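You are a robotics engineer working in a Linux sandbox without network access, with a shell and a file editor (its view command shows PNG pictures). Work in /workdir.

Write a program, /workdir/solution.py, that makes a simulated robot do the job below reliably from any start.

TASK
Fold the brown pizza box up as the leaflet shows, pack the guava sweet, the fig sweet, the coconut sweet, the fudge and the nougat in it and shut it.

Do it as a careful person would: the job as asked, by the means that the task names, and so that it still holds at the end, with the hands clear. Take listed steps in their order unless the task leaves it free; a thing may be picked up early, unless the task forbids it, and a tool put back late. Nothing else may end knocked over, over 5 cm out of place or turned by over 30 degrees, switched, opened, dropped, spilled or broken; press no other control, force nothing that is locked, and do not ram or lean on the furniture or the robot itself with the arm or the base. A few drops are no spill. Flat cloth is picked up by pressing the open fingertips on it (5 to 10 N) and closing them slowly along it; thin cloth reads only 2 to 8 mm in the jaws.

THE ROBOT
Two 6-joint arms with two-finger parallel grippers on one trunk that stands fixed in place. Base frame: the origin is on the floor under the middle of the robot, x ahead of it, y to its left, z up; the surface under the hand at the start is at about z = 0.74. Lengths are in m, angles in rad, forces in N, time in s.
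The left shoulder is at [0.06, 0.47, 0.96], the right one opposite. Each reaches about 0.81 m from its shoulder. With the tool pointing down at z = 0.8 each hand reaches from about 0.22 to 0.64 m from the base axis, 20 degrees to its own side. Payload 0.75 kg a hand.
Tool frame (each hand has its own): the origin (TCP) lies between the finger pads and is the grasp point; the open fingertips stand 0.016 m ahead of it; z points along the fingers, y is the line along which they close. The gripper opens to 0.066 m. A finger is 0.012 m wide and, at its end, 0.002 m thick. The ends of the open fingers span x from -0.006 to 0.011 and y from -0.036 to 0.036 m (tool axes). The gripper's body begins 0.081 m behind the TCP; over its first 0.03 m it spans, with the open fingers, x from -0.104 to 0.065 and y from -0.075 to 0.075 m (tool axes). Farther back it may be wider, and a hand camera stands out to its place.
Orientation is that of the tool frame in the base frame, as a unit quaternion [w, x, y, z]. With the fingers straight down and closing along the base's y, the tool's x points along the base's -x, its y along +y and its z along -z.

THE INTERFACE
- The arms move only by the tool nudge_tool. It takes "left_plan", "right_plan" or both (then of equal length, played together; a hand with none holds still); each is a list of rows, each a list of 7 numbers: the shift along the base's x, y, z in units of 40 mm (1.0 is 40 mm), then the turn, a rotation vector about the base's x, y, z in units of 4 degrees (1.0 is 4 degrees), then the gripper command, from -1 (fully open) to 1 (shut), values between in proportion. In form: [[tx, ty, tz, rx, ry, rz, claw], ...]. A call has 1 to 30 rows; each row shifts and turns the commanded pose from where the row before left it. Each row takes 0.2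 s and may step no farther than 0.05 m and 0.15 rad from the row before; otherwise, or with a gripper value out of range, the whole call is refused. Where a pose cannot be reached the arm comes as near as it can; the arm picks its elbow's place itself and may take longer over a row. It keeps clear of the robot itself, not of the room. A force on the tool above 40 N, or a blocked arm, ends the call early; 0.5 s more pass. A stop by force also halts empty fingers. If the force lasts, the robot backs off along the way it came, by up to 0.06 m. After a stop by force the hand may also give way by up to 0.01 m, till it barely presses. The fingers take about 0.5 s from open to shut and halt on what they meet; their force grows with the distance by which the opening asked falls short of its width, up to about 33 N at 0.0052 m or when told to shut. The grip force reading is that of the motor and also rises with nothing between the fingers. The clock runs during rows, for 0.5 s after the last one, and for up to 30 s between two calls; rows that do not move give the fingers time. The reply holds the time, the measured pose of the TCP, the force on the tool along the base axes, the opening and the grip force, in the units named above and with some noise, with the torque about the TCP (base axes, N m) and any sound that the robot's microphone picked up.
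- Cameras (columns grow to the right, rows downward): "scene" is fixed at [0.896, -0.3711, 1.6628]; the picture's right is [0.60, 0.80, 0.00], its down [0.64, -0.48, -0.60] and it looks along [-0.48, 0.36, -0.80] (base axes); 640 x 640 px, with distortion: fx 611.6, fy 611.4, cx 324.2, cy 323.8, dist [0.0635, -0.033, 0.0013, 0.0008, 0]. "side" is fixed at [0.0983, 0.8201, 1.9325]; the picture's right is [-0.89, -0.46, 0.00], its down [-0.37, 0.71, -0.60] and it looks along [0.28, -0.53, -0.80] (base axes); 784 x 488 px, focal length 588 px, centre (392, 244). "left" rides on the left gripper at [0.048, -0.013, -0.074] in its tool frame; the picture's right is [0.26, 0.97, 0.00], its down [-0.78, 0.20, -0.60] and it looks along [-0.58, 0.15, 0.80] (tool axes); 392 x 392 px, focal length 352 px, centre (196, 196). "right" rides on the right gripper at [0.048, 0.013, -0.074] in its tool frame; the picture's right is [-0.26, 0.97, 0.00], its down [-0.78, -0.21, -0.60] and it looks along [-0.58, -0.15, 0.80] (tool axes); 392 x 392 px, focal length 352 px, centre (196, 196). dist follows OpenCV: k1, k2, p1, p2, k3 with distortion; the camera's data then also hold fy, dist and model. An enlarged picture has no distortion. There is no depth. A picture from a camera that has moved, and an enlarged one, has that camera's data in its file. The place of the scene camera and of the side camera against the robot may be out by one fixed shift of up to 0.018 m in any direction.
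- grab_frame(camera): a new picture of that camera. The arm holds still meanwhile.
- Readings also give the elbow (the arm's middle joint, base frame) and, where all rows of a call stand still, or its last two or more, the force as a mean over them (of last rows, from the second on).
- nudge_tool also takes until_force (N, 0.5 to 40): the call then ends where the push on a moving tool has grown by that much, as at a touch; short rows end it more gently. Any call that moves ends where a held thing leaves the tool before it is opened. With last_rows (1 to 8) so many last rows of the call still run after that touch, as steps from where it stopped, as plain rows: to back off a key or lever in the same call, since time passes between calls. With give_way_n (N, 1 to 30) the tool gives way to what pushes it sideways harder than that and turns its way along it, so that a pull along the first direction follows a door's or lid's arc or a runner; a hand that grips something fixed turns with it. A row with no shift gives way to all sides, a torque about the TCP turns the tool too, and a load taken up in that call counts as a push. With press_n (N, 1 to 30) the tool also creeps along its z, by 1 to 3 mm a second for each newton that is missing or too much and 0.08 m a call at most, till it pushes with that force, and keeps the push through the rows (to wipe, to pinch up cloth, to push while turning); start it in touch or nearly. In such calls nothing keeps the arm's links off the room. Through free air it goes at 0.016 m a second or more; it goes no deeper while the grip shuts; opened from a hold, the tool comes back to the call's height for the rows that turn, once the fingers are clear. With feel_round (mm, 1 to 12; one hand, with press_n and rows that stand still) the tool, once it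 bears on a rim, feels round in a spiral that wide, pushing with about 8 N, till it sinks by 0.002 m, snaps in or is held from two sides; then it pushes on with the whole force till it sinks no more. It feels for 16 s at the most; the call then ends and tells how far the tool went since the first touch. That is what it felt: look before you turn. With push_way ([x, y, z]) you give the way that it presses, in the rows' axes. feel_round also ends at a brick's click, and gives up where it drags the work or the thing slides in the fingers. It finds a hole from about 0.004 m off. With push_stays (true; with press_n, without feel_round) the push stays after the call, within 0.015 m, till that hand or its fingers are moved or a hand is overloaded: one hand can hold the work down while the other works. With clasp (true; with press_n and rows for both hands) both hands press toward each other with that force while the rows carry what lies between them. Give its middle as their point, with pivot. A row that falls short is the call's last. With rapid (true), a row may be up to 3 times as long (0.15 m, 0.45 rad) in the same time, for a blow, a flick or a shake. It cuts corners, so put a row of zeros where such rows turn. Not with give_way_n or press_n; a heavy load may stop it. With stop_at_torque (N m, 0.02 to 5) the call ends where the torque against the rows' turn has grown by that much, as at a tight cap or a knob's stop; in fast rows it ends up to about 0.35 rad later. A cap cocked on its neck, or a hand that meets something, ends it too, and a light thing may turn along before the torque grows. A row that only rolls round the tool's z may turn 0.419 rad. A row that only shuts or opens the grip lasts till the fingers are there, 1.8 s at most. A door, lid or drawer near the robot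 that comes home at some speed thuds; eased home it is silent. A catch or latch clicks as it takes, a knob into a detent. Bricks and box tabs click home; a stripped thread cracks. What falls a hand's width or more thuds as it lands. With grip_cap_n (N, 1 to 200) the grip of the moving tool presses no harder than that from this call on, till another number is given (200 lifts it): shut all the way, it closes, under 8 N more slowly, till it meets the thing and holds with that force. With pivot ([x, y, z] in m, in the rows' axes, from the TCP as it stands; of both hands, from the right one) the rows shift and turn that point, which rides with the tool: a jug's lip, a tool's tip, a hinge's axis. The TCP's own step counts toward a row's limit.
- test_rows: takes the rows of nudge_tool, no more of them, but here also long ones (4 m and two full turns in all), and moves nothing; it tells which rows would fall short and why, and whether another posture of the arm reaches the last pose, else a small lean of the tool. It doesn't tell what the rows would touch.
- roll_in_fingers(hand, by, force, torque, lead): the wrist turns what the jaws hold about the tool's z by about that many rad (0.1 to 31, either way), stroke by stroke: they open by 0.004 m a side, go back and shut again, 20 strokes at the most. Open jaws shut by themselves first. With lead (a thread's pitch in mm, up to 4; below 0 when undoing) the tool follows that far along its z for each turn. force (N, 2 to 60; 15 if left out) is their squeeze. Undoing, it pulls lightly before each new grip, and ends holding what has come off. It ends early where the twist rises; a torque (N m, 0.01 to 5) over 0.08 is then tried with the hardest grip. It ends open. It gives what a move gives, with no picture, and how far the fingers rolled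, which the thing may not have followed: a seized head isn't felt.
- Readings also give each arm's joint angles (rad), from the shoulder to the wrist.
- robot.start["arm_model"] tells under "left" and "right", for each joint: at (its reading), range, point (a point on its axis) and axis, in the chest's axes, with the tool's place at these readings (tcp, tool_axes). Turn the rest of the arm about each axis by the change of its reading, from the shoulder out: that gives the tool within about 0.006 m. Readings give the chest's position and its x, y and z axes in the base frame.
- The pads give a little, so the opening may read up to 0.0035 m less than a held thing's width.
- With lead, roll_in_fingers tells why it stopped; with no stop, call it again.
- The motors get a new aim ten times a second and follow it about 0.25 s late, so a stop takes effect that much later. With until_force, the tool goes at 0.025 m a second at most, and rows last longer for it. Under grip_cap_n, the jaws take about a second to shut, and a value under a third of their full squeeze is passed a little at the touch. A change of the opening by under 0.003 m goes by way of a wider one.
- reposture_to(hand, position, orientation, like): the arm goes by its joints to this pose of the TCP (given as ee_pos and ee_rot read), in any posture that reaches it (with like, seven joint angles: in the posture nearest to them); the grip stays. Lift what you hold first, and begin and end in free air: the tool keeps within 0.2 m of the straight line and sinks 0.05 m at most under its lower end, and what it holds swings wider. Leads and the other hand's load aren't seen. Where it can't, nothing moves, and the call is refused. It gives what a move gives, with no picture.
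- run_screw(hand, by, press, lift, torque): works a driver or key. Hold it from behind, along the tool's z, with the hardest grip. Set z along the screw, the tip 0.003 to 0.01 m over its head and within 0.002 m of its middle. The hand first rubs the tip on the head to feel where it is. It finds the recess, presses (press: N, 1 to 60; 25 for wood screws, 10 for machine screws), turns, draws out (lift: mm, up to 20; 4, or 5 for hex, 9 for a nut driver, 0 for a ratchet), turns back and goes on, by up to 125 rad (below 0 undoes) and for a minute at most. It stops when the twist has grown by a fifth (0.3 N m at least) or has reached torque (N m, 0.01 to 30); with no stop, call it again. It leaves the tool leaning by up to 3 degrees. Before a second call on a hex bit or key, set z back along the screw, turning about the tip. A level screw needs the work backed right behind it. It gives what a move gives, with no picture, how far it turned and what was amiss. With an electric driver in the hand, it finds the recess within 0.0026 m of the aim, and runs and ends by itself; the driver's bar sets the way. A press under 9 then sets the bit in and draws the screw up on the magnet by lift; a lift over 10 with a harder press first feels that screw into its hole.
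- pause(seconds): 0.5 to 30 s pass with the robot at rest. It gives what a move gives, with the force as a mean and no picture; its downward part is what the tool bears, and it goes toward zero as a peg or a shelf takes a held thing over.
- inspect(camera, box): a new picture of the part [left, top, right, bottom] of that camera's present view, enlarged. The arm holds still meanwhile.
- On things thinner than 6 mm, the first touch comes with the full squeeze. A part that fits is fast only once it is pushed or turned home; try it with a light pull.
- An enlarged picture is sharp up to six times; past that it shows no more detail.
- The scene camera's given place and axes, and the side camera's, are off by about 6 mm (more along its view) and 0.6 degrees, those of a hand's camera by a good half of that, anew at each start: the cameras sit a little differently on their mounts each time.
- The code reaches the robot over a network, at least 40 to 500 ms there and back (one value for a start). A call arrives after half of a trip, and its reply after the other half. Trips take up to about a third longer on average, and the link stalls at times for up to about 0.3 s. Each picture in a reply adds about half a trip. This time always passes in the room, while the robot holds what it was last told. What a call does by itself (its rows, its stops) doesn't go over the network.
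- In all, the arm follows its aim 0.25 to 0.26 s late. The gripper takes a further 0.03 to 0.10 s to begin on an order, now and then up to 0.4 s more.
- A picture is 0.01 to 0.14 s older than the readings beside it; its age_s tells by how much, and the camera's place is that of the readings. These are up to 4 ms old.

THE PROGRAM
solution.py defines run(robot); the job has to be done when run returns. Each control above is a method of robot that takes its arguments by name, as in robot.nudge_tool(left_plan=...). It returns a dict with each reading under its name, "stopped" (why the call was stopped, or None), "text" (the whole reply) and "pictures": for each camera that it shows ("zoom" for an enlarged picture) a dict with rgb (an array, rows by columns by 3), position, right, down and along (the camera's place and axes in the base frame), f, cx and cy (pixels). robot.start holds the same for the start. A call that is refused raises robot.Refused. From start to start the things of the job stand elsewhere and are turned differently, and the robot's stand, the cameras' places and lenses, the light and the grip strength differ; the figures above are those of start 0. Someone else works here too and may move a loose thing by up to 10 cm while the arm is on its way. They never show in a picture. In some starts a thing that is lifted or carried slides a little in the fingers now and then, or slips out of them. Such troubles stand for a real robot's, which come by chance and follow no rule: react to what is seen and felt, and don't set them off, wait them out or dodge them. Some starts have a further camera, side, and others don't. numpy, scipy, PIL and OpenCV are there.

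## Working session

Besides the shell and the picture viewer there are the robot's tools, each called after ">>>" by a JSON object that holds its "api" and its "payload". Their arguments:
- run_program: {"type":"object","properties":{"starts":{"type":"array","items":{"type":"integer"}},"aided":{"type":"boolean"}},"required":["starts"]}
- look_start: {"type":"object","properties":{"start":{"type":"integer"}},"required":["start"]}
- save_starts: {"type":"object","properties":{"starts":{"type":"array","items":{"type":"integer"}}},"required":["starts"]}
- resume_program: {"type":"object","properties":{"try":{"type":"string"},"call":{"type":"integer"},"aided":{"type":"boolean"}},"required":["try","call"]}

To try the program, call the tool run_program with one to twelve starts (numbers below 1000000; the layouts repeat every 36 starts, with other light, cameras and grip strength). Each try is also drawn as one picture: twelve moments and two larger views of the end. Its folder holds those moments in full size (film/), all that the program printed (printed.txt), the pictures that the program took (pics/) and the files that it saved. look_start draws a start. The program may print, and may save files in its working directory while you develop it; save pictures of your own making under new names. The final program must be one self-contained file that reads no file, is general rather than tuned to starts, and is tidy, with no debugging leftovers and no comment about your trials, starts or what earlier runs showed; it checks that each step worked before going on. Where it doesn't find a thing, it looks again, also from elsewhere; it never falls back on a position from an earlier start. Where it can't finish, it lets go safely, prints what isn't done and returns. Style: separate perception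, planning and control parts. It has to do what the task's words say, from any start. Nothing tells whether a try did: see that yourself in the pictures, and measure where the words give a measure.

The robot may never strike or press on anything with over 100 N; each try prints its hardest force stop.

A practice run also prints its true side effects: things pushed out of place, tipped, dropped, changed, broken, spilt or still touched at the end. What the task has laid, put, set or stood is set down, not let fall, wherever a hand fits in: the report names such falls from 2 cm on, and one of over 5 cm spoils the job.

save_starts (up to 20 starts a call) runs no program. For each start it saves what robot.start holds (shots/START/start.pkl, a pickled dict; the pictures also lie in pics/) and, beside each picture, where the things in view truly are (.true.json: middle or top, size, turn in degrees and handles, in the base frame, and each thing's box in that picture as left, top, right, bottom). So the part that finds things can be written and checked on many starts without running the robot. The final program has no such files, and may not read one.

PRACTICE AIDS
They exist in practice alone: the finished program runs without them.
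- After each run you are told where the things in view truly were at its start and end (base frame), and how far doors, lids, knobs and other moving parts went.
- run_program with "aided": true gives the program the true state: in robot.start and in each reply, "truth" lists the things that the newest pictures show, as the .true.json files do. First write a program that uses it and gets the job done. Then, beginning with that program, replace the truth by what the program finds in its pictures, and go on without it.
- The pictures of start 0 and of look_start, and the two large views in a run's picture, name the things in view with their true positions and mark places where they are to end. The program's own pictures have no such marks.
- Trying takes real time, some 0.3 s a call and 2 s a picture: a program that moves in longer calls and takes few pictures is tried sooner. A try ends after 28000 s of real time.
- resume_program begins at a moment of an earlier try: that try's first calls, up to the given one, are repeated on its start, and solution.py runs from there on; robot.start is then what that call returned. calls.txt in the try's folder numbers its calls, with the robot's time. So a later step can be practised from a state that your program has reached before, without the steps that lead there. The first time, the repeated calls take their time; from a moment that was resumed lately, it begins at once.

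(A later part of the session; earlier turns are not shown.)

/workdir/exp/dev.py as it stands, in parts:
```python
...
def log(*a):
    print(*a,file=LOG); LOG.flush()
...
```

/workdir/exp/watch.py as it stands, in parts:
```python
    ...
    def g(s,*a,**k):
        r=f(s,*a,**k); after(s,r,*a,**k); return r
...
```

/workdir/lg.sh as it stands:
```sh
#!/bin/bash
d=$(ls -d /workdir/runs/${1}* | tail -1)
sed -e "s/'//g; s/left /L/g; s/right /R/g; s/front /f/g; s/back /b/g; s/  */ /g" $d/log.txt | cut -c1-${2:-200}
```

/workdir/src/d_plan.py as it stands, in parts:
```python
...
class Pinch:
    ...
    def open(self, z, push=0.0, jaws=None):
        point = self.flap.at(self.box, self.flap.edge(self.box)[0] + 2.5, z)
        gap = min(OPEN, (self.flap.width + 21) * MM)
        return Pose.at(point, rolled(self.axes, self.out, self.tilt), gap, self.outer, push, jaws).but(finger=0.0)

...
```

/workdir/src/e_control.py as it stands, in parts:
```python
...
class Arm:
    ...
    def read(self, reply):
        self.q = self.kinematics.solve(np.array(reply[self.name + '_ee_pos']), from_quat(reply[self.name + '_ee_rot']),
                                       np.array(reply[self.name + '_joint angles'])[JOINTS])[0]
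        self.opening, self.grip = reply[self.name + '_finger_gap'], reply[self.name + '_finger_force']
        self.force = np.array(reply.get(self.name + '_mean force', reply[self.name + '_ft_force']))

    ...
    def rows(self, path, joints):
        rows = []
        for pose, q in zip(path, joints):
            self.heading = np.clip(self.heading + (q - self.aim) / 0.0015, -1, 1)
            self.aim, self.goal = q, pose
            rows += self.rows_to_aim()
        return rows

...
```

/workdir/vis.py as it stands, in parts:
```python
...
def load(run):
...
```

View /workdir/v/a.png

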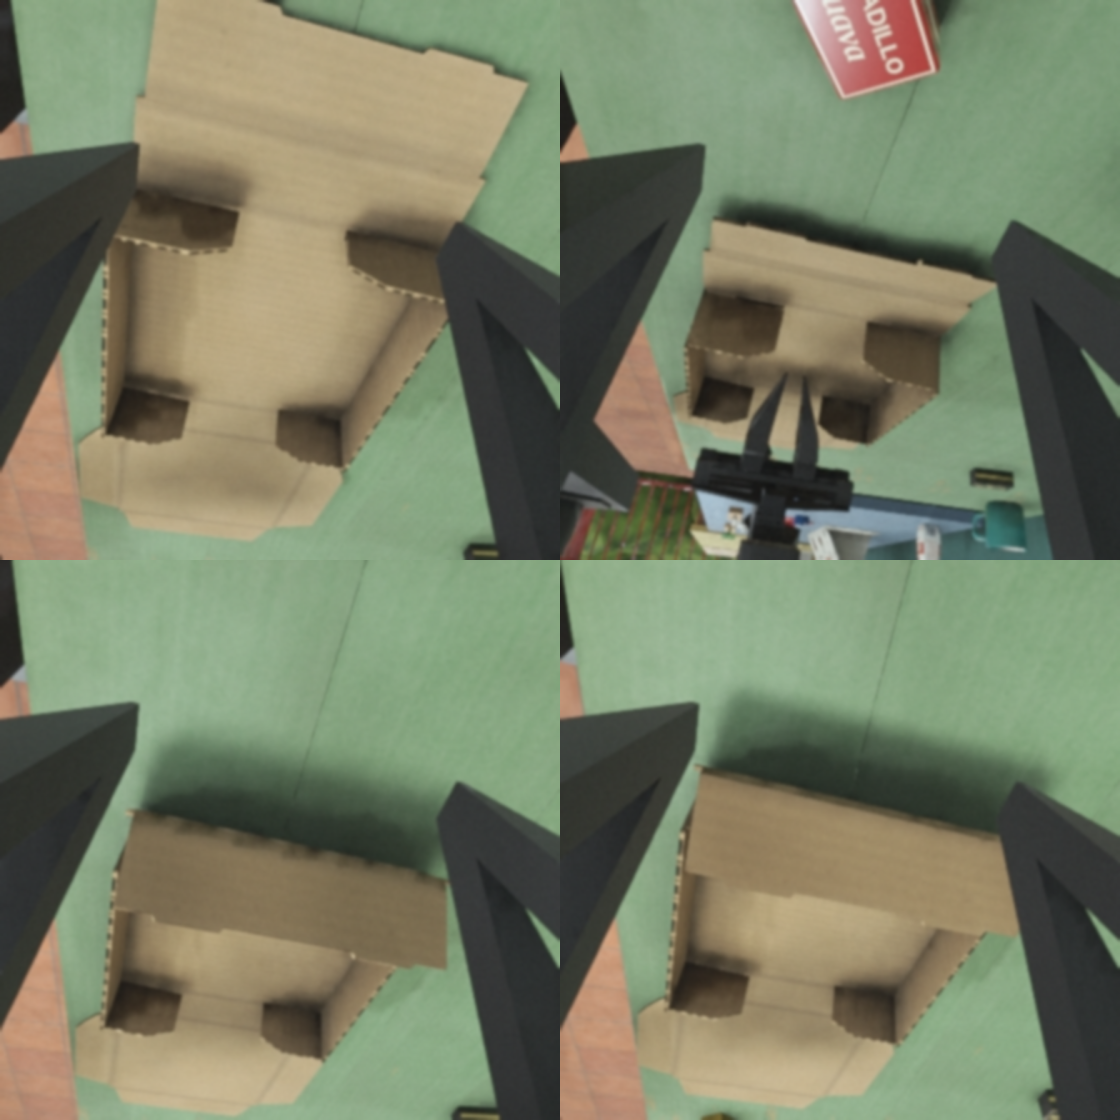

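```bash
cd /workdir; cat > /tmp/a.py <<'E'
import pickle,glob,re
for d in sorted(glob.glob('runs/03*')):
    try: S=pickle.load(open(d+'/shots.pkl','rb')); log=open(d+'/log.txt').read()
    except Exception as e: continue
    last=None; rows=[]
    for s in S:
        T=s['truth']; g=lambda n:T.get(n,{}).get('now',0)
        if g('front wall')<30 and g('left front ear')>60 and g('right front ear')>60: last=s['n'],[g(n) for n in('left side','right side','left front ear','right front ear','inner wall')]
        elif last and g('front wall')>=30 and len(rows)<1 and s.get('tag')=='overview' : rows.append((s['n'],[g(n) for n in('front wall','wall top','inner wall','left side','right side')]))
    if last: print(d[5:],last,rows,re.findall(r'#(\d+) heard: click',log))
E
python3 /tmp/a.py; ./lg.sh 036 150 | head -50
```

```text
030_start30 (153, [91.9, 87.7, 90.4, 88.7, 9.5]) [] []
031_start30 (153, [91.9, 87.7, 90.4, 88.7, 9.5]) [] ['164']
032_start30 (223, [84.9, 83.1, 89.2, 88.4, 12.7]) [(238, [89.4, 87.2, 92.0, 90.0, 89.9])] ['229']
033_start36 (218, [91.9, 89.6, 90.9, 88.9, 10.6]) [(233, [89.4, 88.9, 90.2, 91.5, 89.9])] ['224']
033_start45 (201, [91.3, 90.9, 88.5, 90.8, 22.0]) [(214, [49.2, 2.6, 79.8, 91.2, 90.6])] []
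033_start58 (174, [89.8, 91.9, 88.5, 89.4, 11.0]) [(189, [89.4, 87.8, 91.4, 89.9, 91.5])] ['181']
033_start65 (816, [91.9, 87.5, 89.0, 87.2, 23.1]) [(828, [45.7, 4.8, 67.0, 91.9, 87.5])] []
033_start66 (216, [91.9, 87.8, 89.4, 89.1, 22.1]) [(226, [47.0, 3.4, 75.7, 91.9, 87.9])] []
034_start45 (202, [91.3, 91.0, 88.5, 90.8, 21.0]) [(221, [50.1, 5.5, 79.4, 87.0, 90.5])] []
036_start45 (179, [91.3, 91.0, 88.6, 90.8, 24.2]) [(202, [89.5, 82.0, 97.1, 90.9, 91.0])] ['196']
039_start101 (297, [91.9, 86.8, 89.2, 86.2, 10.0]) [(314, [89.5, 80.2, 98.8, 91.5, 89.7])] ['308']
039_start81 (177, [91.9, 87.3, 88.8, 89.0, 12.5]) [(188, [51.0, 38.9, 19.4, 91.6, 87.3])] []
039_start84 (264, [91.9, 90.3, 87.3, 88.6, 10.5]) [(282, [89.5, 82.9, 96.2, 91.3, 90.3])] ['276']
039_start94 (165, [88.3, 91.9, 90.0, 90.3, 10.1]) [(184, [89.4, 90.6, 88.6, 89.7, 91.6])] ['176']
RESUME 033_start45 162
 look IW 25(24)
 184 32/1/27 d [0.1 3. ] g0.0 f19 [ -0.9 -163.1 51.4] [ -0.9 -163.1 51.4] F [-2. 1. 2.]
 185 32/1/27 d [0.1 3. ] g32.2 f0 [ -2.4 -169.1 43.1] [ -2.6 -194.5 23.3] F [ 0. 1. -1.]
 186 83/3/28 d [0.1 3. ] g32.2 f0 [ -0.6 -98.2 63.5] [ -0.8 -126. 47.2] F [ 7. -6. 4.]
 goal [ -0. -95.5 63.5] holder [ 2.1 41.3 5.9]
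 187 90/3/28 d [0.1 3. ] g32.2 f0 [ 3.1 -91.9 59.8] [ 3.2 -119.8 43.7] F [ 4. -7. 6.]
 goal [ 0. -92.8 62.9] holder [ 2.2 41.5 5.9]
 188 91/10/34 d [0.1 3. ] g32.6 f1 [ 3.1 -89.4 59.4] [ 3.1 -117.6 43.1] F [ 4. -9. 14.]
 goal [ -0. -90.3 62. ] holder [ 2. 41.6 5.9]
 189 91/11/36 d [0.1 3. ] g32.8 f1 [ 2.9 -88.7 58.8] [ 2.9 -117. 42.3] F [ 6. -10. 18.]
 goal [ -0. -87.2 60.4] holder [ 2. 41.6 5.9]
 190 91/14/40 d [1.1 3. ] g33.1 f2 [ 3.1 -87.2 58.3] [ 3. -115.8 41.7] F [ 11. -12. 23.]
 goal [ -0. -82.3 56.5] holder [ 2. 41.7 5.8]
 191 87/90/40 d [1.1 3. ] g33.5 f3 [ 1.7 -79.3 45. ] [ 1.7 -108.3 28.2] F [ 5. -1. 12.]
 goal [ -0. -76.1 46. ] holder [ 2.1 41.7 5.9]
 192 88/97/50 d [1.1 3. ] g33.7 f3 [ 0.4 -76.1 36.5] [ 0.5 -106.2 21.2] F [5. 1. 9.]
 goal [ -0. -74.7 33.9] holder [ 2.1 41.7 5.9]
 193 89/97/61 d [1.1 3. ] g32.8 f1 [ 2.6 -66.4 3.8] [ 2.6 -99.2 3.6] F [ 4. -3. 5.]
 goal [ 0. -83. 7.] holder [ 2.2 41.7 5.9]
 194 90/71/109 d [1.1 3. ] g8.5 f22 [ 3.3 -84.1 5.3] [ 3.2 -92.6 5.1] F [-7. 12. -3.]
 195 90/73/107 d [2.1 3. ] g9.4 f6 [ 5.4 -84.6 16.4] [ 5.3 -94. 16.2] F [ 0. 5. -11.]
 TEXT #196 heard: click, click
 196 90/82/98 d [2.1 3. ] g9.2 f8 [ 8.1 -84.4 3.6] [ 8.1 -93.6 3.5] F [-1. 9. 17.]
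 STOP #197 row 2 (Lhand): the force on the tool passed its limit at 43 N (the rea
 197 90/82/98 d [2.1 2. ] g27.5 f0 [ 6.6 -84.1 4. ] [ 6.4 -111.6 4.3] F [0. 1. 0.]
 SETBACK #197 t428 stopped in row 2 (Lhand): the force on the tool passed i [g, roll_front, persist, persist, play, play, send]
 ov #203 t437 at 393,44,180 err -0,-1,1 sh0.69 FW 89(90) WT 84(82) IW 94(97)
```

```bash
cd /workdir; cat S.sh mk.sh; wc -l src/*; ls exp; ls -d runs/* 2>/dev/null | tail; ls
```

```text
S="src/a_base.py src/b_box.py src/c_vision.py src/d_plan.py src/d_steps.py src/e_control.py src/f_job.py"; D="$S exp/dev.py exp/watch.py"
#!/bin/bash
cat "$@" > /workdir/solution.py; python3 -c "import ast;ast.parse(open('/workdir/solution.py').read())"; date
   109 src/a_base.py
   139 src/b_box.py
   465 src/c_vision.py
   374 src/d_plan.py
   299 src/d_steps.py
   209 src/e_control.py
   467 src/f_job.py
    11 src/g_main.py
  2073 total
ctl0.py
ctl1.py
dev.py
e1.py
e10.py
e11.py
e12.py
e13.py
e14.py
e15.py
e16.py
e17.py
e18.py
e19.py
e2.py
e20.py
e21.py
e22.py
e23.py
e3.py
e4.py
e5.py
e6.py
e7.py
e8.py
e9.py
job.py
ops.py
watch.py
runs/033_start66
runs/034_start45
runs/035_start36
runs/036_start45
runs/037_start36
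runs/038_start36
runs/039_start101
runs/039_start81
runs/039_start84
runs/039_start94
S.sh
allfake.sh
an1.pkl
an1.py
an2.py
an3.py
an4.py
an5.pkl
an5.py
an6.py
cal30.pkl
cal_005_start21.pkl
cal_005_start30.pkl
devutil.py
exp
fake.py
flatfit.py
kin.py
layouts.pkl
lg.sh
lib.py
mk.sh
pics
runs
shots
solution.py
src
start0
t1.py
t2.py
t3.py
t4.py
t5.py
t6.py
t7.py
tile.py
v
vis.py
```

```bash
cd /workdir; cat src/f_job.py
```

```text
FULL_GRIP, SOFT_GRIP = 200, 5


class Job:
    """Folds the box, packs it and shuts it, and looks after each step whether it has worked."""

    def __init__(self, robot):
        self.robot, self.hands = robot, Hands(robot)
        self.arms, self.box, self.room, self.sweets, self.packed = self.hands.arms, None, None, {}, {}
        self.failed = {name: [] for name in SWEETS}
        self.left_to_do = ['fold the box'] + ['pack the ' + name for name in SWEETS] + ['shut the box']

    def run(self):
        self.survey()
        steps = leaflet(self.box) + [Pack(), ShutLid(self.box)]
        for index in range(len(steps) - 2):
            self.perform(steps[index:])
        self.left_to_do.remove('fold the box')
        self.pack(steps[-2:])
        self.perform(steps[-1:])
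        self.left_to_do.remove('shut the box')

    def perform(self, steps):
        """Repeats the first of these steps until the pictures show it done."""
        step = steps[0]
        work = {FoldFlap: self.fold_flap, TuckEar: self.tuck_ear, TrueWall: self.true_wall, RollFront: self.roll_front,
                ShutLid: self.shut_lid}[type(step)]
        margin = 0.0
        for _ in range(7):
            if step.done(self.box):
                return
            if not self.attempt(lambda: (self.make_ready(steps, margin), work(step))):
                margin += 0.004
            self.overview(step, step.choices())
        if not step.done(self.box):
            raise Unfinished(f'the {step.name} did not stay in place')

    def attempt(self, work):
        """Does some work; after a setback, frees the hands and tells so."""
        try:
            work()
            return True
        except Setback:
            self.hands.regain(0.04)
            return False

    # looking

    def views_from(self, poses, height):
        """A picture of each of these hands from its pose."""
        for _ in range(3):
            goals = {self.arms[hand]: self.arms[hand].nearest(pose) for hand, pose in poses.items()}
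            if self.attempt(lambda: self.hands.go(goals, height, grip_cap_n=FULL_GRIP)):
                break
        return [self.hands.view(self.arms[hand]) for hand in poses]

    def scan(self):
        poses = zip(*(scan_poses(hand) for hand in self.arms))
        return [view for pair in poses for view in self.views_from(dict(zip(self.arms, pair)), 0.2)]

    def survey(self):
        """Finds the blank, calibrates the arms on it, and then finds the sweets and the free table."""
        fixed = [Picture(data) for name, data in self.robot.start['pictures'].items() if name not in self.arms]
        for target, heading in (((0.38, 0), 90), ((0.44, 0), 60), ((0.33, 0), 75)):
            views = self.views_from({hand: looking_at(hand, np.r_[target, TABLE], 0.24, heading) for hand in self.arms}, 0.2)
            box = calibrate(views, find_box(views + fixed, Box(0.4, 0, TABLE, 0), np.arange(0, 360, 4) * DEG), (50, 35, 24))
            for pair in zip(*(survey_poses(box, hand) for hand in self.arms)):
                views += self.views_from(dict(zip(self.arms, pair)), 0)
            self.box = calibrate(views, box, (60, 45, 30, 20, 13, 8, 5, 3, 3))
            for arm in self.arms.values():
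                arm.goal = arm.pose()
            if share(views, self.box) > 0.6:
                break
            fixed = [Picture(self.robot.grab_frame(camera='scene')['pictures']['scene'])]
        else:
            raise Unfinished('the flat box was not found')
        scanned = self.scan()
        for name in SWEETS:
            sweet = find_sweet(scanned + views[:2], name, self.box) or find_sweet(views + fixed, name, self.box)
            self.sweets.update({name: sweet} if sweet else {})
        self.room = Room(Ground(scanned + views + fixed, self.box, self.sweets.values()),
                         {hand: arm.kinematics for hand, arm in self.arms.items()})

    def overview(self, step, choices=()):
        """Both hands look at the box from above its ends, and from higher up if it is not where it should be."""
        views = []
        for higher, lean in ((0, 5), (60, 0), (30, -8)):
            poses = {hand: watching(self.box, hand, 0, y, step.height + higher, lean)
                     for hand, y in zip(hands_for(self.box), (-60, step.watch))}
            views += self.views_from(poses, 0.8 * step.height * MM)
            box = measure(views, self.box, choices)
            if share(views, box) < 0.55:
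                box = max(box, measure(views, self.box, choices, wide=True), key=lambda each: support(views, each))
            if share(views, box) > 0.42:
                break
        self.box = box

    def look(self, arm, choices=(), higher=0.0):
        """A hand looks at the part of the box that it is about to touch or has just touched, and perhaps again from higher up."""
        views = [self.hands.view(arm)]
        if higher:
            views += self.views_from({arm.name: arm.goal.raised(higher)}, 0)
        for wide in (False, True)[:len(views)]:
            box = measure(views, self.box, choices, wide)
            found, expected = agreement(views, box)
            if found > (0.5 if wide else 0.3) * expected - 5:
                self.box = box
                return
        raise Setback('the box is not where it was')

    def approach(self, arm, pose, height=0.07):
        self.hands.go({arm: pose}, height, grip_cap_n=FULL_GRIP)
        self.hands.settle(arm)
        self.look(arm)

    def expect(self, degrees):
        self.box = self.box.changed({name: angle * DEG for name, angle in degrees.items()})

    # placing the box

    def make_ready(self, steps, margin):
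        """Drags the box to where the hands can do the next step, with the sweets out of its way."""
        for _ in range(4 if lid_angle(self.box) < 10 else 0):
            goal = self.room.place_for(steps, self.box, margin)
            blocking = [name for name, sweet in self.sweets.items()
                        if in_the_way(sweet, self.box, goal or self.box) and len(self.failed[name]) < 4]
            if blocking and not self.packed:
                for name in blocking:
                    self.park(name)
                self.overview(steps[0])
            if goal is None:
                return
            self.drag(goal)
            self.overview(steps[0])

    def drag(self, goal, push=7):
        """Both hands press on the card and slide it over the table."""
        spots = {self.arms[hand]: spot for hand, spot in self.room.drag_spots(self.box, goal).items()}
        way = goal.point(0, 0, 0) - self.box.point(0, 0, 0)
        count = 2 + int(np.linalg.norm(way) / 0.01 + abs(goal['yaw'] - self.box['yaw']) / 0.05)
        x, y, _ = goal.point(0, 0, 0) + way * min(0.2, 0.007 / (np.linalg.norm(way) + 1e-6))
        paths = {arm: [holding(each, arm.name, *spot, 0.05, push) for each in on_the_way(self.box, goal.changed(dict(x=x, y=y)), count)]
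                 for arm, spot in spots.items()}
        self.hands.go({arm: path[0].raised(0.007) for arm, path in paths.items()}, wait=0)
        self.hands.play({arm: through(arm.goal, [path[0].raised(0.003), path[0]], 0.02) for arm, path in paths.items()})
        self.hands.play({arm: [pose.but(push=pose.push + unit(pose.tip - before.tip + 1e-9) * 0.6 * push)
                               for before, pose in zip(path, path[1:])] for arm, path in paths.items()}, wait=0)
        self.box = goal
        for _ in range(2):
            lags = {arm: (path[-1].tip - arm.pose().tip) * [1, 1, 0] for arm, path in paths.items()}
            if max(np.linalg.norm(lag) for lag in lags.values()) > 0.003:
                self.hands.play({arm: through(arm.goal, [arm.goal.but(tip=arm.goal.tip + lag)], 0.005)
                                 for arm, lag in lags.items()}, wait=0)

    def hold(self, step):
        """The other hand presses the card on the table."""
        arm, pose = self.arms[step.holder], holding(self.box, step.holder, *step.hold)
        self.hands.play({arm: arm.way_to(pose.raised(0.007), 0.085) + through(pose.raised(0.007), [pose.raised(0.002), pose])})

    # folding

    def pinch(self, arm, flap, tilt, roll):
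        self.approach(arm, Pinch(self.box, flap, arm.name, tilt).open(7))
        pinch = Pinch(self.box, flap, arm.name, tilt)
        self.hands.move(arm, pinch.open(3), pinch.open(-0.5, 14), wait=0)
        self.hands.play({arm: [pinch.open(-0.5, 14, 0)]}, grip_cap_n=10, wait=0)
        least = max(arm.opening - 0.005, (flap.width + 1) * MM)
        if arm.opening > least:
            self.hands.play({arm: pinch.levelling(arm.opening)}, wait=0)
        if arm.opening > least:
            push = np.clip(55 - np.linalg.norm(arm.force), 20, 28)
            self.hands.play({arm: pinch.rolling(arm.opening, roll, push)}, wait=0, grip_cap_n=16)
        last, gap = arm.goal, min(OPEN, arm.opening + 0.005)
        self.hands.play({arm: [last.but(push=last.push / 2), last.raised(0.003).but(gap=gap), last.raised(0.02).but(gap=gap)]}, wait=0)
        self.hands.move(arm, pinch.open(45), grip_cap_n=FULL_GRIP)

    def lift_edge(self, arm, flap, roll, height):
        """Pinches a flap until its edge stays high enough above the table for a finger to get at it."""
        for index, tilt in enumerate((-3.3, -3.7, -2.9, -3.5, -3.1, -4.0, None)):
            if flap.edge(self.box)[1] > (height if index < 3 else min(height, 7)):
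                return
            if tilt is None:
                raise Setback('the edge stays down')
            try:
                self.pinch(arm, flap, tilt, roll)
            except Slip:
                self.hands.regain(0.04)
            self.look(arm, [angles_of(flap.last, -2, 43)], 0.07)

    def fold_flap(self, step):
        arm = self.arms[step.hand]
        self.lift_edge(arm, step.lift, 27, 9)
        now = min(self.box[step.name] / DEG, 88)

        def start():
            pose = step.path(self.box, [now], now)[0]
            return pose.raised(0.001).but(tip=pose.tip + self.box.way(*step.flap.out, 0) * 0.006 + UP * 0.001)

        self.hands.go({arm: start().raised(0.05)}, 0.07, wait=0)
        self.hold(step)
        self.hands.move(arm, start())
        self.hands.settle(arm)
        self.look(arm)
        path, rest = step.path(self.box, between(now, step.goal, 7), now), set_after(step.goal)
        path.append(path[-1].but(push=path[-1].push + unit(path[-1].push) * step.extra))
        self.hands.play({arm: [start(), path[0]] + path}, wait=step.dwell)
        back = step.path(self.box, between(step.goal, max(now, rest - 10), 20), rest)
        self.expect({step.name: rest + 5})
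        step.least -= 1
        self.hands.play({arm: back + through(back[-1], [back[-1].raised(0.04)])}, wait=0)

    def tuck_ear(self, step):
        arm, now = self.arms[step.hand], self.box[step.name] / DEG
        angles = between(min(now - 18, 60), step.goal, 10)
        self.hold(step)
        self.approach(arm, ear_path(self.box, step.name, arm.name, angles[:1], now)[0])
        self.hands.play({arm: ear_path(self.box, step.name, arm.name, angles, now)}, wait=5)
        back = ear_path(self.box, step.name, arm.name, between(step.goal, 68, 20), set_after(step.goal))
        self.expect({step.name: 88})
        self.hands.play({arm: back + through(back[-1], [back[-1].raised(0.05)])}, wait=0)

    def true_wall(self, step):
        arm, step.least = self.arms[step.hand], step.least - 2
        self.hold(step)
        self.approach(arm, nudge_pose(self.box, step.name, arm.name, self.box[step.name] / DEG - 10))
        self.hands.move(arm, nudge_pose(self.box, step.name, arm.name, 96, 3), step=0.004, wait=15)
        away = nudge_pose(self.box, step.name, arm.name, 72)
        self.expect({step.name: 88})
        self.hands.move(arm, away, away.raised(0.04), step=0.012, wait=0)

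    def roll_front(self, step):
        arm, hands = self.arms[step.hand], self.hands
        if self.box['front wall'] < 8 * DEG:
            self.lift_edge(arm, step.lift, 31, 6)
        hands.go({arm: watching(self.box, arm.name, 0, -160, 90, 22)}, 0.11, wait=0)
        self.hold(step)
        self.look(arm)
        if self.box['front wall'] < 38 * DEG:
            path = raise_front_path(self.box, arm.name)
            hands.go({arm: path[0]}, 0.11)
            hands.settle(arm)
            hands.play({arm: path[1:]}, wait=0)
            self.expect({'front wall': 46})
            path = roll_in_path(self.box, arm.name)
            hands.move(arm, path[0].but(tip=path[0].tip + self.box.way(0, -0.012, 0.012)), step=0.012)
        else:
            path = roll_in_path(self.box, arm.name)
            hands.go({arm: path[0].but(tip=path[0].tip + self.box.way(0, -0.03, 0.012))}, 0.11)
        hands.heard = ''
        hands.persist(arm, through(arm.goal, path[:1], 0.008) + path[1:])

        def pinched(z, push):
            return astride(self.box, arm.name, -98.3, z, 10, 0, push).but(gap=0.0)

        hands.persist(arm, [astride(self.box, arm.name, -98.5, 6, gap, 0, 3) for gap in (27, 20, 13)] + [pinched(6, 2)] * 2)
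        for squeeze in (9, 12, 14, 14):
            if 'click' in hands.heard or arm.opening > 0.014:
                break
            hands.persist(arm, through(arm.goal, [pinched(18, -8)], 0.004), grip_cap_n=4)
            down = [pinched(18, 0), pinched(16, 2 * squeeze), pinched(8, 2 * squeeze)]
            hands.persist(arm, down[:1] * 2 + through(down[0], down[1:], 0.003), grip_cap_n=squeeze)
        hands.persist(arm, [astride(self.box, arm.name, -108, 9, 30, 0)] * 4, grip_cap_n=FULL_GRIP)
        if 'click' in hands.heard:
            self.expect(dict.fromkeys(FRONT + ('left side', 'right side', 'left front ear', 'right front ear'), 90))
            self.press_front_down(step)
        else:
            hands.move(arm, *(astride(self.box, arm.name, *place) for place in ((-122, 14, 66, 12), (-145, 26, 66, 32), (-160, 80, 66, 32))),
                       step=0.01, wait=0)

    def press_front_down(self, step):
        arm, holder = self.arms[step.hand], self.arms[step.holder]
        on_top = Pose.at(self.box.point(0, -91.5, 52), leaning(self.box, arm.name, (0, 0), (1, 0)), 0.06, push=16)
        self.hands.go({holder: watching(self.box, holder.name, 0, step.watch)}, wait=0)
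        self.approach(arm, on_top.raised(0.012), 0.075)
        on_top = on_top.but(tip=self.box.point(0, -91.5, 52))
        self.hands.move(arm, on_top.raised(0.003), on_top, step=0.006)

    def lift_lid(self, step):
        """Raises the lid by its flap, so that its end stays high enough for the fingers to get behind it."""
        arm, now = self.arms[step.hand], lid_angle(self.box)
        self.approach(arm, lid_lift_path(self.box, arm.name, [now])[0].but(gap=0.03).backed(0.035), 0.1)
        up, down = (lid_lift_path(self.box, arm.name, angles) for angles in (between(now, 70, 4), between(70, 26, 8)))
        self.hands.move(arm, up[0].but(gap=0.03), step=0.012)
        self.hands.play({arm: up[:1]}, grip_cap_n=10)
        self.hands.persist(arm, up + up[-1:] * 12 + down)
        free = arm.goal.but(gap=0.04)
        self.hands.play({arm: [free] * 3 + through(free, [free.backed(0.04)], 0.015)}, grip_cap_n=FULL_GRIP, wait=0)
        self.box = lid_at(self.box, 18)

    def swing_lid(self, step):
        """One hand pushes the lid over until it is ajar, while the other backs the front wall."""
        rear, front = self.arms[step.hand], self.arms[step.holder]
        stop = backing(self.box, front.name, 'front wall', 0)
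        self.hands.go({front: stop.backed(0.02)}, 0.1)
        self.hands.settle(front)
        self.hands.move(front, stop, step=0.01)
        path = lid_swing_path(self.box, rear.name, between(lid_angle(self.box) - 4, step.AJAR, 5))
        outside = path[0].but(tip=path[0].tip + self.box.way(0, 1, 0) * 0.03, push=NO_PUSH)
        self.hands.go({rear: outside}, outside.tip[2] - TABLE + 0.08)
        self.hands.settle(rear)
        self.hands.play({rear: through(outside, path[:1], 0.01) + path})
        self.box = lid_at(self.box, step.AJAR)

    def tuck_flap(self, step):
        """The front hand takes over the lid by its flap; the rear one then backs the box while the flap is pushed in."""
        rear, front, hands = self.arms[step.hand], self.arms[step.holder], self.hands
        hands.move(front, front.goal.backed(0.03), tuck_pose(self.box, front.name, step.AJAR, FLAP_REST).backed(0.025))
        hands.settle(front)
        self.box = track([hands.view(front)], self.box, {'x': 0.003, 'y': 0.003, 'yaw': 0.02, 'lid': DEG, 'lid flap': 2 * DEG}, (15, 8, 4))
        lid = lid_angle(self.box)
        hands.move(front, *(tuck_pose(self.box, front.name, lid, FLAP_REST + more) for more in (-8, 8)), step=0.004)
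        stop = backing(self.box, rear.name, 'back wall', 0)
        hands.go({rear: stop.but(tip=stop.tip + self.box.way(0, 1, 0) * 0.015)}, 0.125)
        hands.settle(rear)
        hands.move(rear, stop, step=0.005)
        tuck = tuck_path(self.box, front.name, lid)
        self.box = lid_at(self.box, 180)
        pushes = [max(pose.push @ self.box.way(0, 1, 0), 0) for pose in tuck]
        hands.play({front: tuck, rear: [backing(self.box, rear.name, 'back wall', push) for push in pushes]}, wait=8)
        hands.play({front: through(tuck[-1], [tuck[-1].raised(0.002), tuck[-1].raised(0.05)], 0.01),
                    rear: through(rear.goal, [stop.but(tip=stop.tip + self.box.way(0, 0.02, 0.03))], 0.008)}, wait=0)

    def press_lid(self, step):
        front, rear = self.arms[step.holder], self.arms[step.hand]
        pose = lid_press_pose(self.box, front.name)
        self.hands.go({front: pose.raised(0.04), rear: watching(self.box, rear.name, 0, step.watch, step.height)}, 0.12)
        self.hands.move(front, pose.raised(0.002), pose, step=0.006, wait=10)
        self.box = lid_at(self.box, 180)
        self.hands.move(front, pose.raised(0.002), pose.raised(0.04), step=0.01, wait=0)

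    def shut_lid(self, step):
        if lid_angle(self.box) < 11:
            self.lift_lid(step)
        elif lid_angle(self.box) < step.AJAR:
            self.swing_lid(step)
            self.tuck_flap(step)
        else:
            self.press_lid(step)

    # the sweets

    def others(self, name):
        return [sweet for sweet in self.sweets.values() if sweet.name != name]

    def search(self, name):
        """Looks for a sweet all over the table and in the box."""
        views = self.scan()
        for _ in range(2):
            sweet = find_sweet(views, name, self.box)
            if sweet:
                self.sweets[name] = sweet
                return
            views += self.views_from({hand: watching(self.box, hand, 0, y, 200, 0) for hand, y in zip(hands_for(self.box), (-40, 80))}, 0.2)
        sweet = find_sweet([Picture(self.robot.grab_frame(camera='scene')['pictures']['scene'])], name, self.box)
        if not sweet:
            raise Setback(f'the {name} is not in sight')
        self.sweets[name] = sweet

    def sight(self, name):
        """Brings a hand over a sweet and finds it exactly; gives the grip for it."""
        for _ in range(5):
            if name not in self.sweets:
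                self.search(name)
            known = self.sweets[name]
            grip = self.room.grip_for(known, self.box, self.others(name), self.failed[name])
            arm = self.arms[grip.hand]
            goals = {other: standby(other.name) for other in self.arms.values() if other is not arm}
            self.hands.go({**goals, arm: arm.nearest(grip.lookout(known), REACH)}, 0.1, grip_cap_n=FULL_GRIP)
            self.hands.settle(arm)
            views = [self.hands.view(arm)]
            sweet = find_sweet(views, name, self.box, known.foot)
            if not sweet:
                views += self.views_from({arm.name: arm.goal.raised(0.13)}, 0)
                sweet = find_sweet(views, name, self.box, known.foot)
            if not sweet:
                del self.sweets[name]
                continue
            self.sweets[name] = sweet
            if len(views) == 1 and np.linalg.norm(sweet.foot - known.foot) < 0.02 and abs(np.sin(sweet.yaw - known.yaw)) < 0.3:
                return grip
        raise Setback(f'the {name} was not found')

    def take(self, name, grip):
        arm, sweet = self.arms[grip.hand], self.sweets[name]
        pose = grip.pose(sweet)
        over = pose.backed(0.02).raised(0.012)
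        self.hands.play({arm: arm.travel(arm.goal, over, 0.025)})
        self.hands.settle(arm)
        self.hands.move(arm, pose, step=0.01)
        if arm.pose().tip[2] - pose.tip[2] > 0.009:
            raise Setback('a finger stands on the sweet')
        self.hands.play({arm: [pose.but(gap=0.0)]}, grip_cap_n=SOFT_GRIP, wait=0)
        if abs(arm.opening - sweet.size[grip.across]) > 0.006:
            self.hands.play({arm: [pose] * 2}, wait=0)
            raise Setback('the jaws have missed the sweet')

    def put(self, grip, placed):
        """Carries the held sweet to a place and sets it down there."""
        arm, width = self.arms[grip.hand], placed.size[grip.across]
        pose = grip.pose(placed).but(gap=0.0)
        for _ in range(3):
            try:
                self.hands.go({arm: pose.raised(0.035)}, 0.075)
                self.hands.settle(arm)
                self.hands.move(arm, pose, step=0.008)
                break
            except Slip:
                raise
            except Setback:
                self.hands.regain(0.02, keep=arm)
        if arm.opening < width - 0.012:
            raise Slip('the sweet is gone')
        free = arm.goal.but(gap=min(arm.opening + 0.008, OPEN))
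        self.hands.play({arm: [free] * 3 + through(free, [free.raised(0.015), free.raised(0.06)], 0.015)}, wait=0)
        self.sweets[placed.name] = placed

    def carry(self, name, grip, placed):
        """Takes a sweet to a place, and notes where it is then seen to lie if that is elsewhere."""
        try:
            self.take(name, grip)
        except Short:
            self.failed[name].append(grip)
            raise
        self.failed[name], grip = [], grip._replace(flip=False)
        try:
            self.put(grip, placed)
        except Slip:
            self.sweets[name] = placed.moved([*self.arms[grip.hand].pose().tip[:2], TABLE], placed.yaw)
            raise
        sweet = find_sweet(self.views_from({grip.hand: grip.lookout(placed).raised(0.02)}, 0), name, self.box, placed.foot)
        if sweet and np.linalg.norm(sweet.foot - placed.foot) > 0.012:
            self.sweets[name] = sweet

    def park(self, name):
        def work():
            grip = self.sight(name)
            self.carry(name, grip, self.room.parking(self.sweets[name], grip, self.box, self.others(name)))

        for _ in range(4):
            if self.attempt(work):
                return

    def pack_one(self, name, step):
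        """Packs a sweet, or first sets it down near its hand if it cannot be taken straight from above."""
        grip, others = self.sight(name), self.others(name)
        sweet = self.sweets[name]
        if grip.tilt or grip.across == 0:
            return self.carry(name, grip, self.room.parking(sweet, grip, self.box, others))
        place = next(each for each in step.places(self.box, grip.hand) if each not in self.packed.values())
        self.carry(name, grip, sweet.moved(self.box.point(*place, 3), self.box['yaw']))
        if Pack.holds(self.box, self.sweets[name]):
            self.packed[name] = place
            self.left_to_do.remove('pack the ' + name)

    def pack(self, steps):
        self.attempt(lambda: self.make_ready(steps, 0.0))
        for name in SWEETS:
            for _ in range(7):
                if name not in self.packed:
                    self.attempt(lambda: self.pack_one(name, steps[0]))
        self.box = self.box.changed({'lid flap': FLAP_REST * DEG})
        self.overview(steps[0])

    def clear_hands(self):
        self.attempt(lambda: self.hands.go({arm: standby(hand) for hand, arm in self.arms.items()}, 0.15, grip_cap_n=FULL_GRIP))
```

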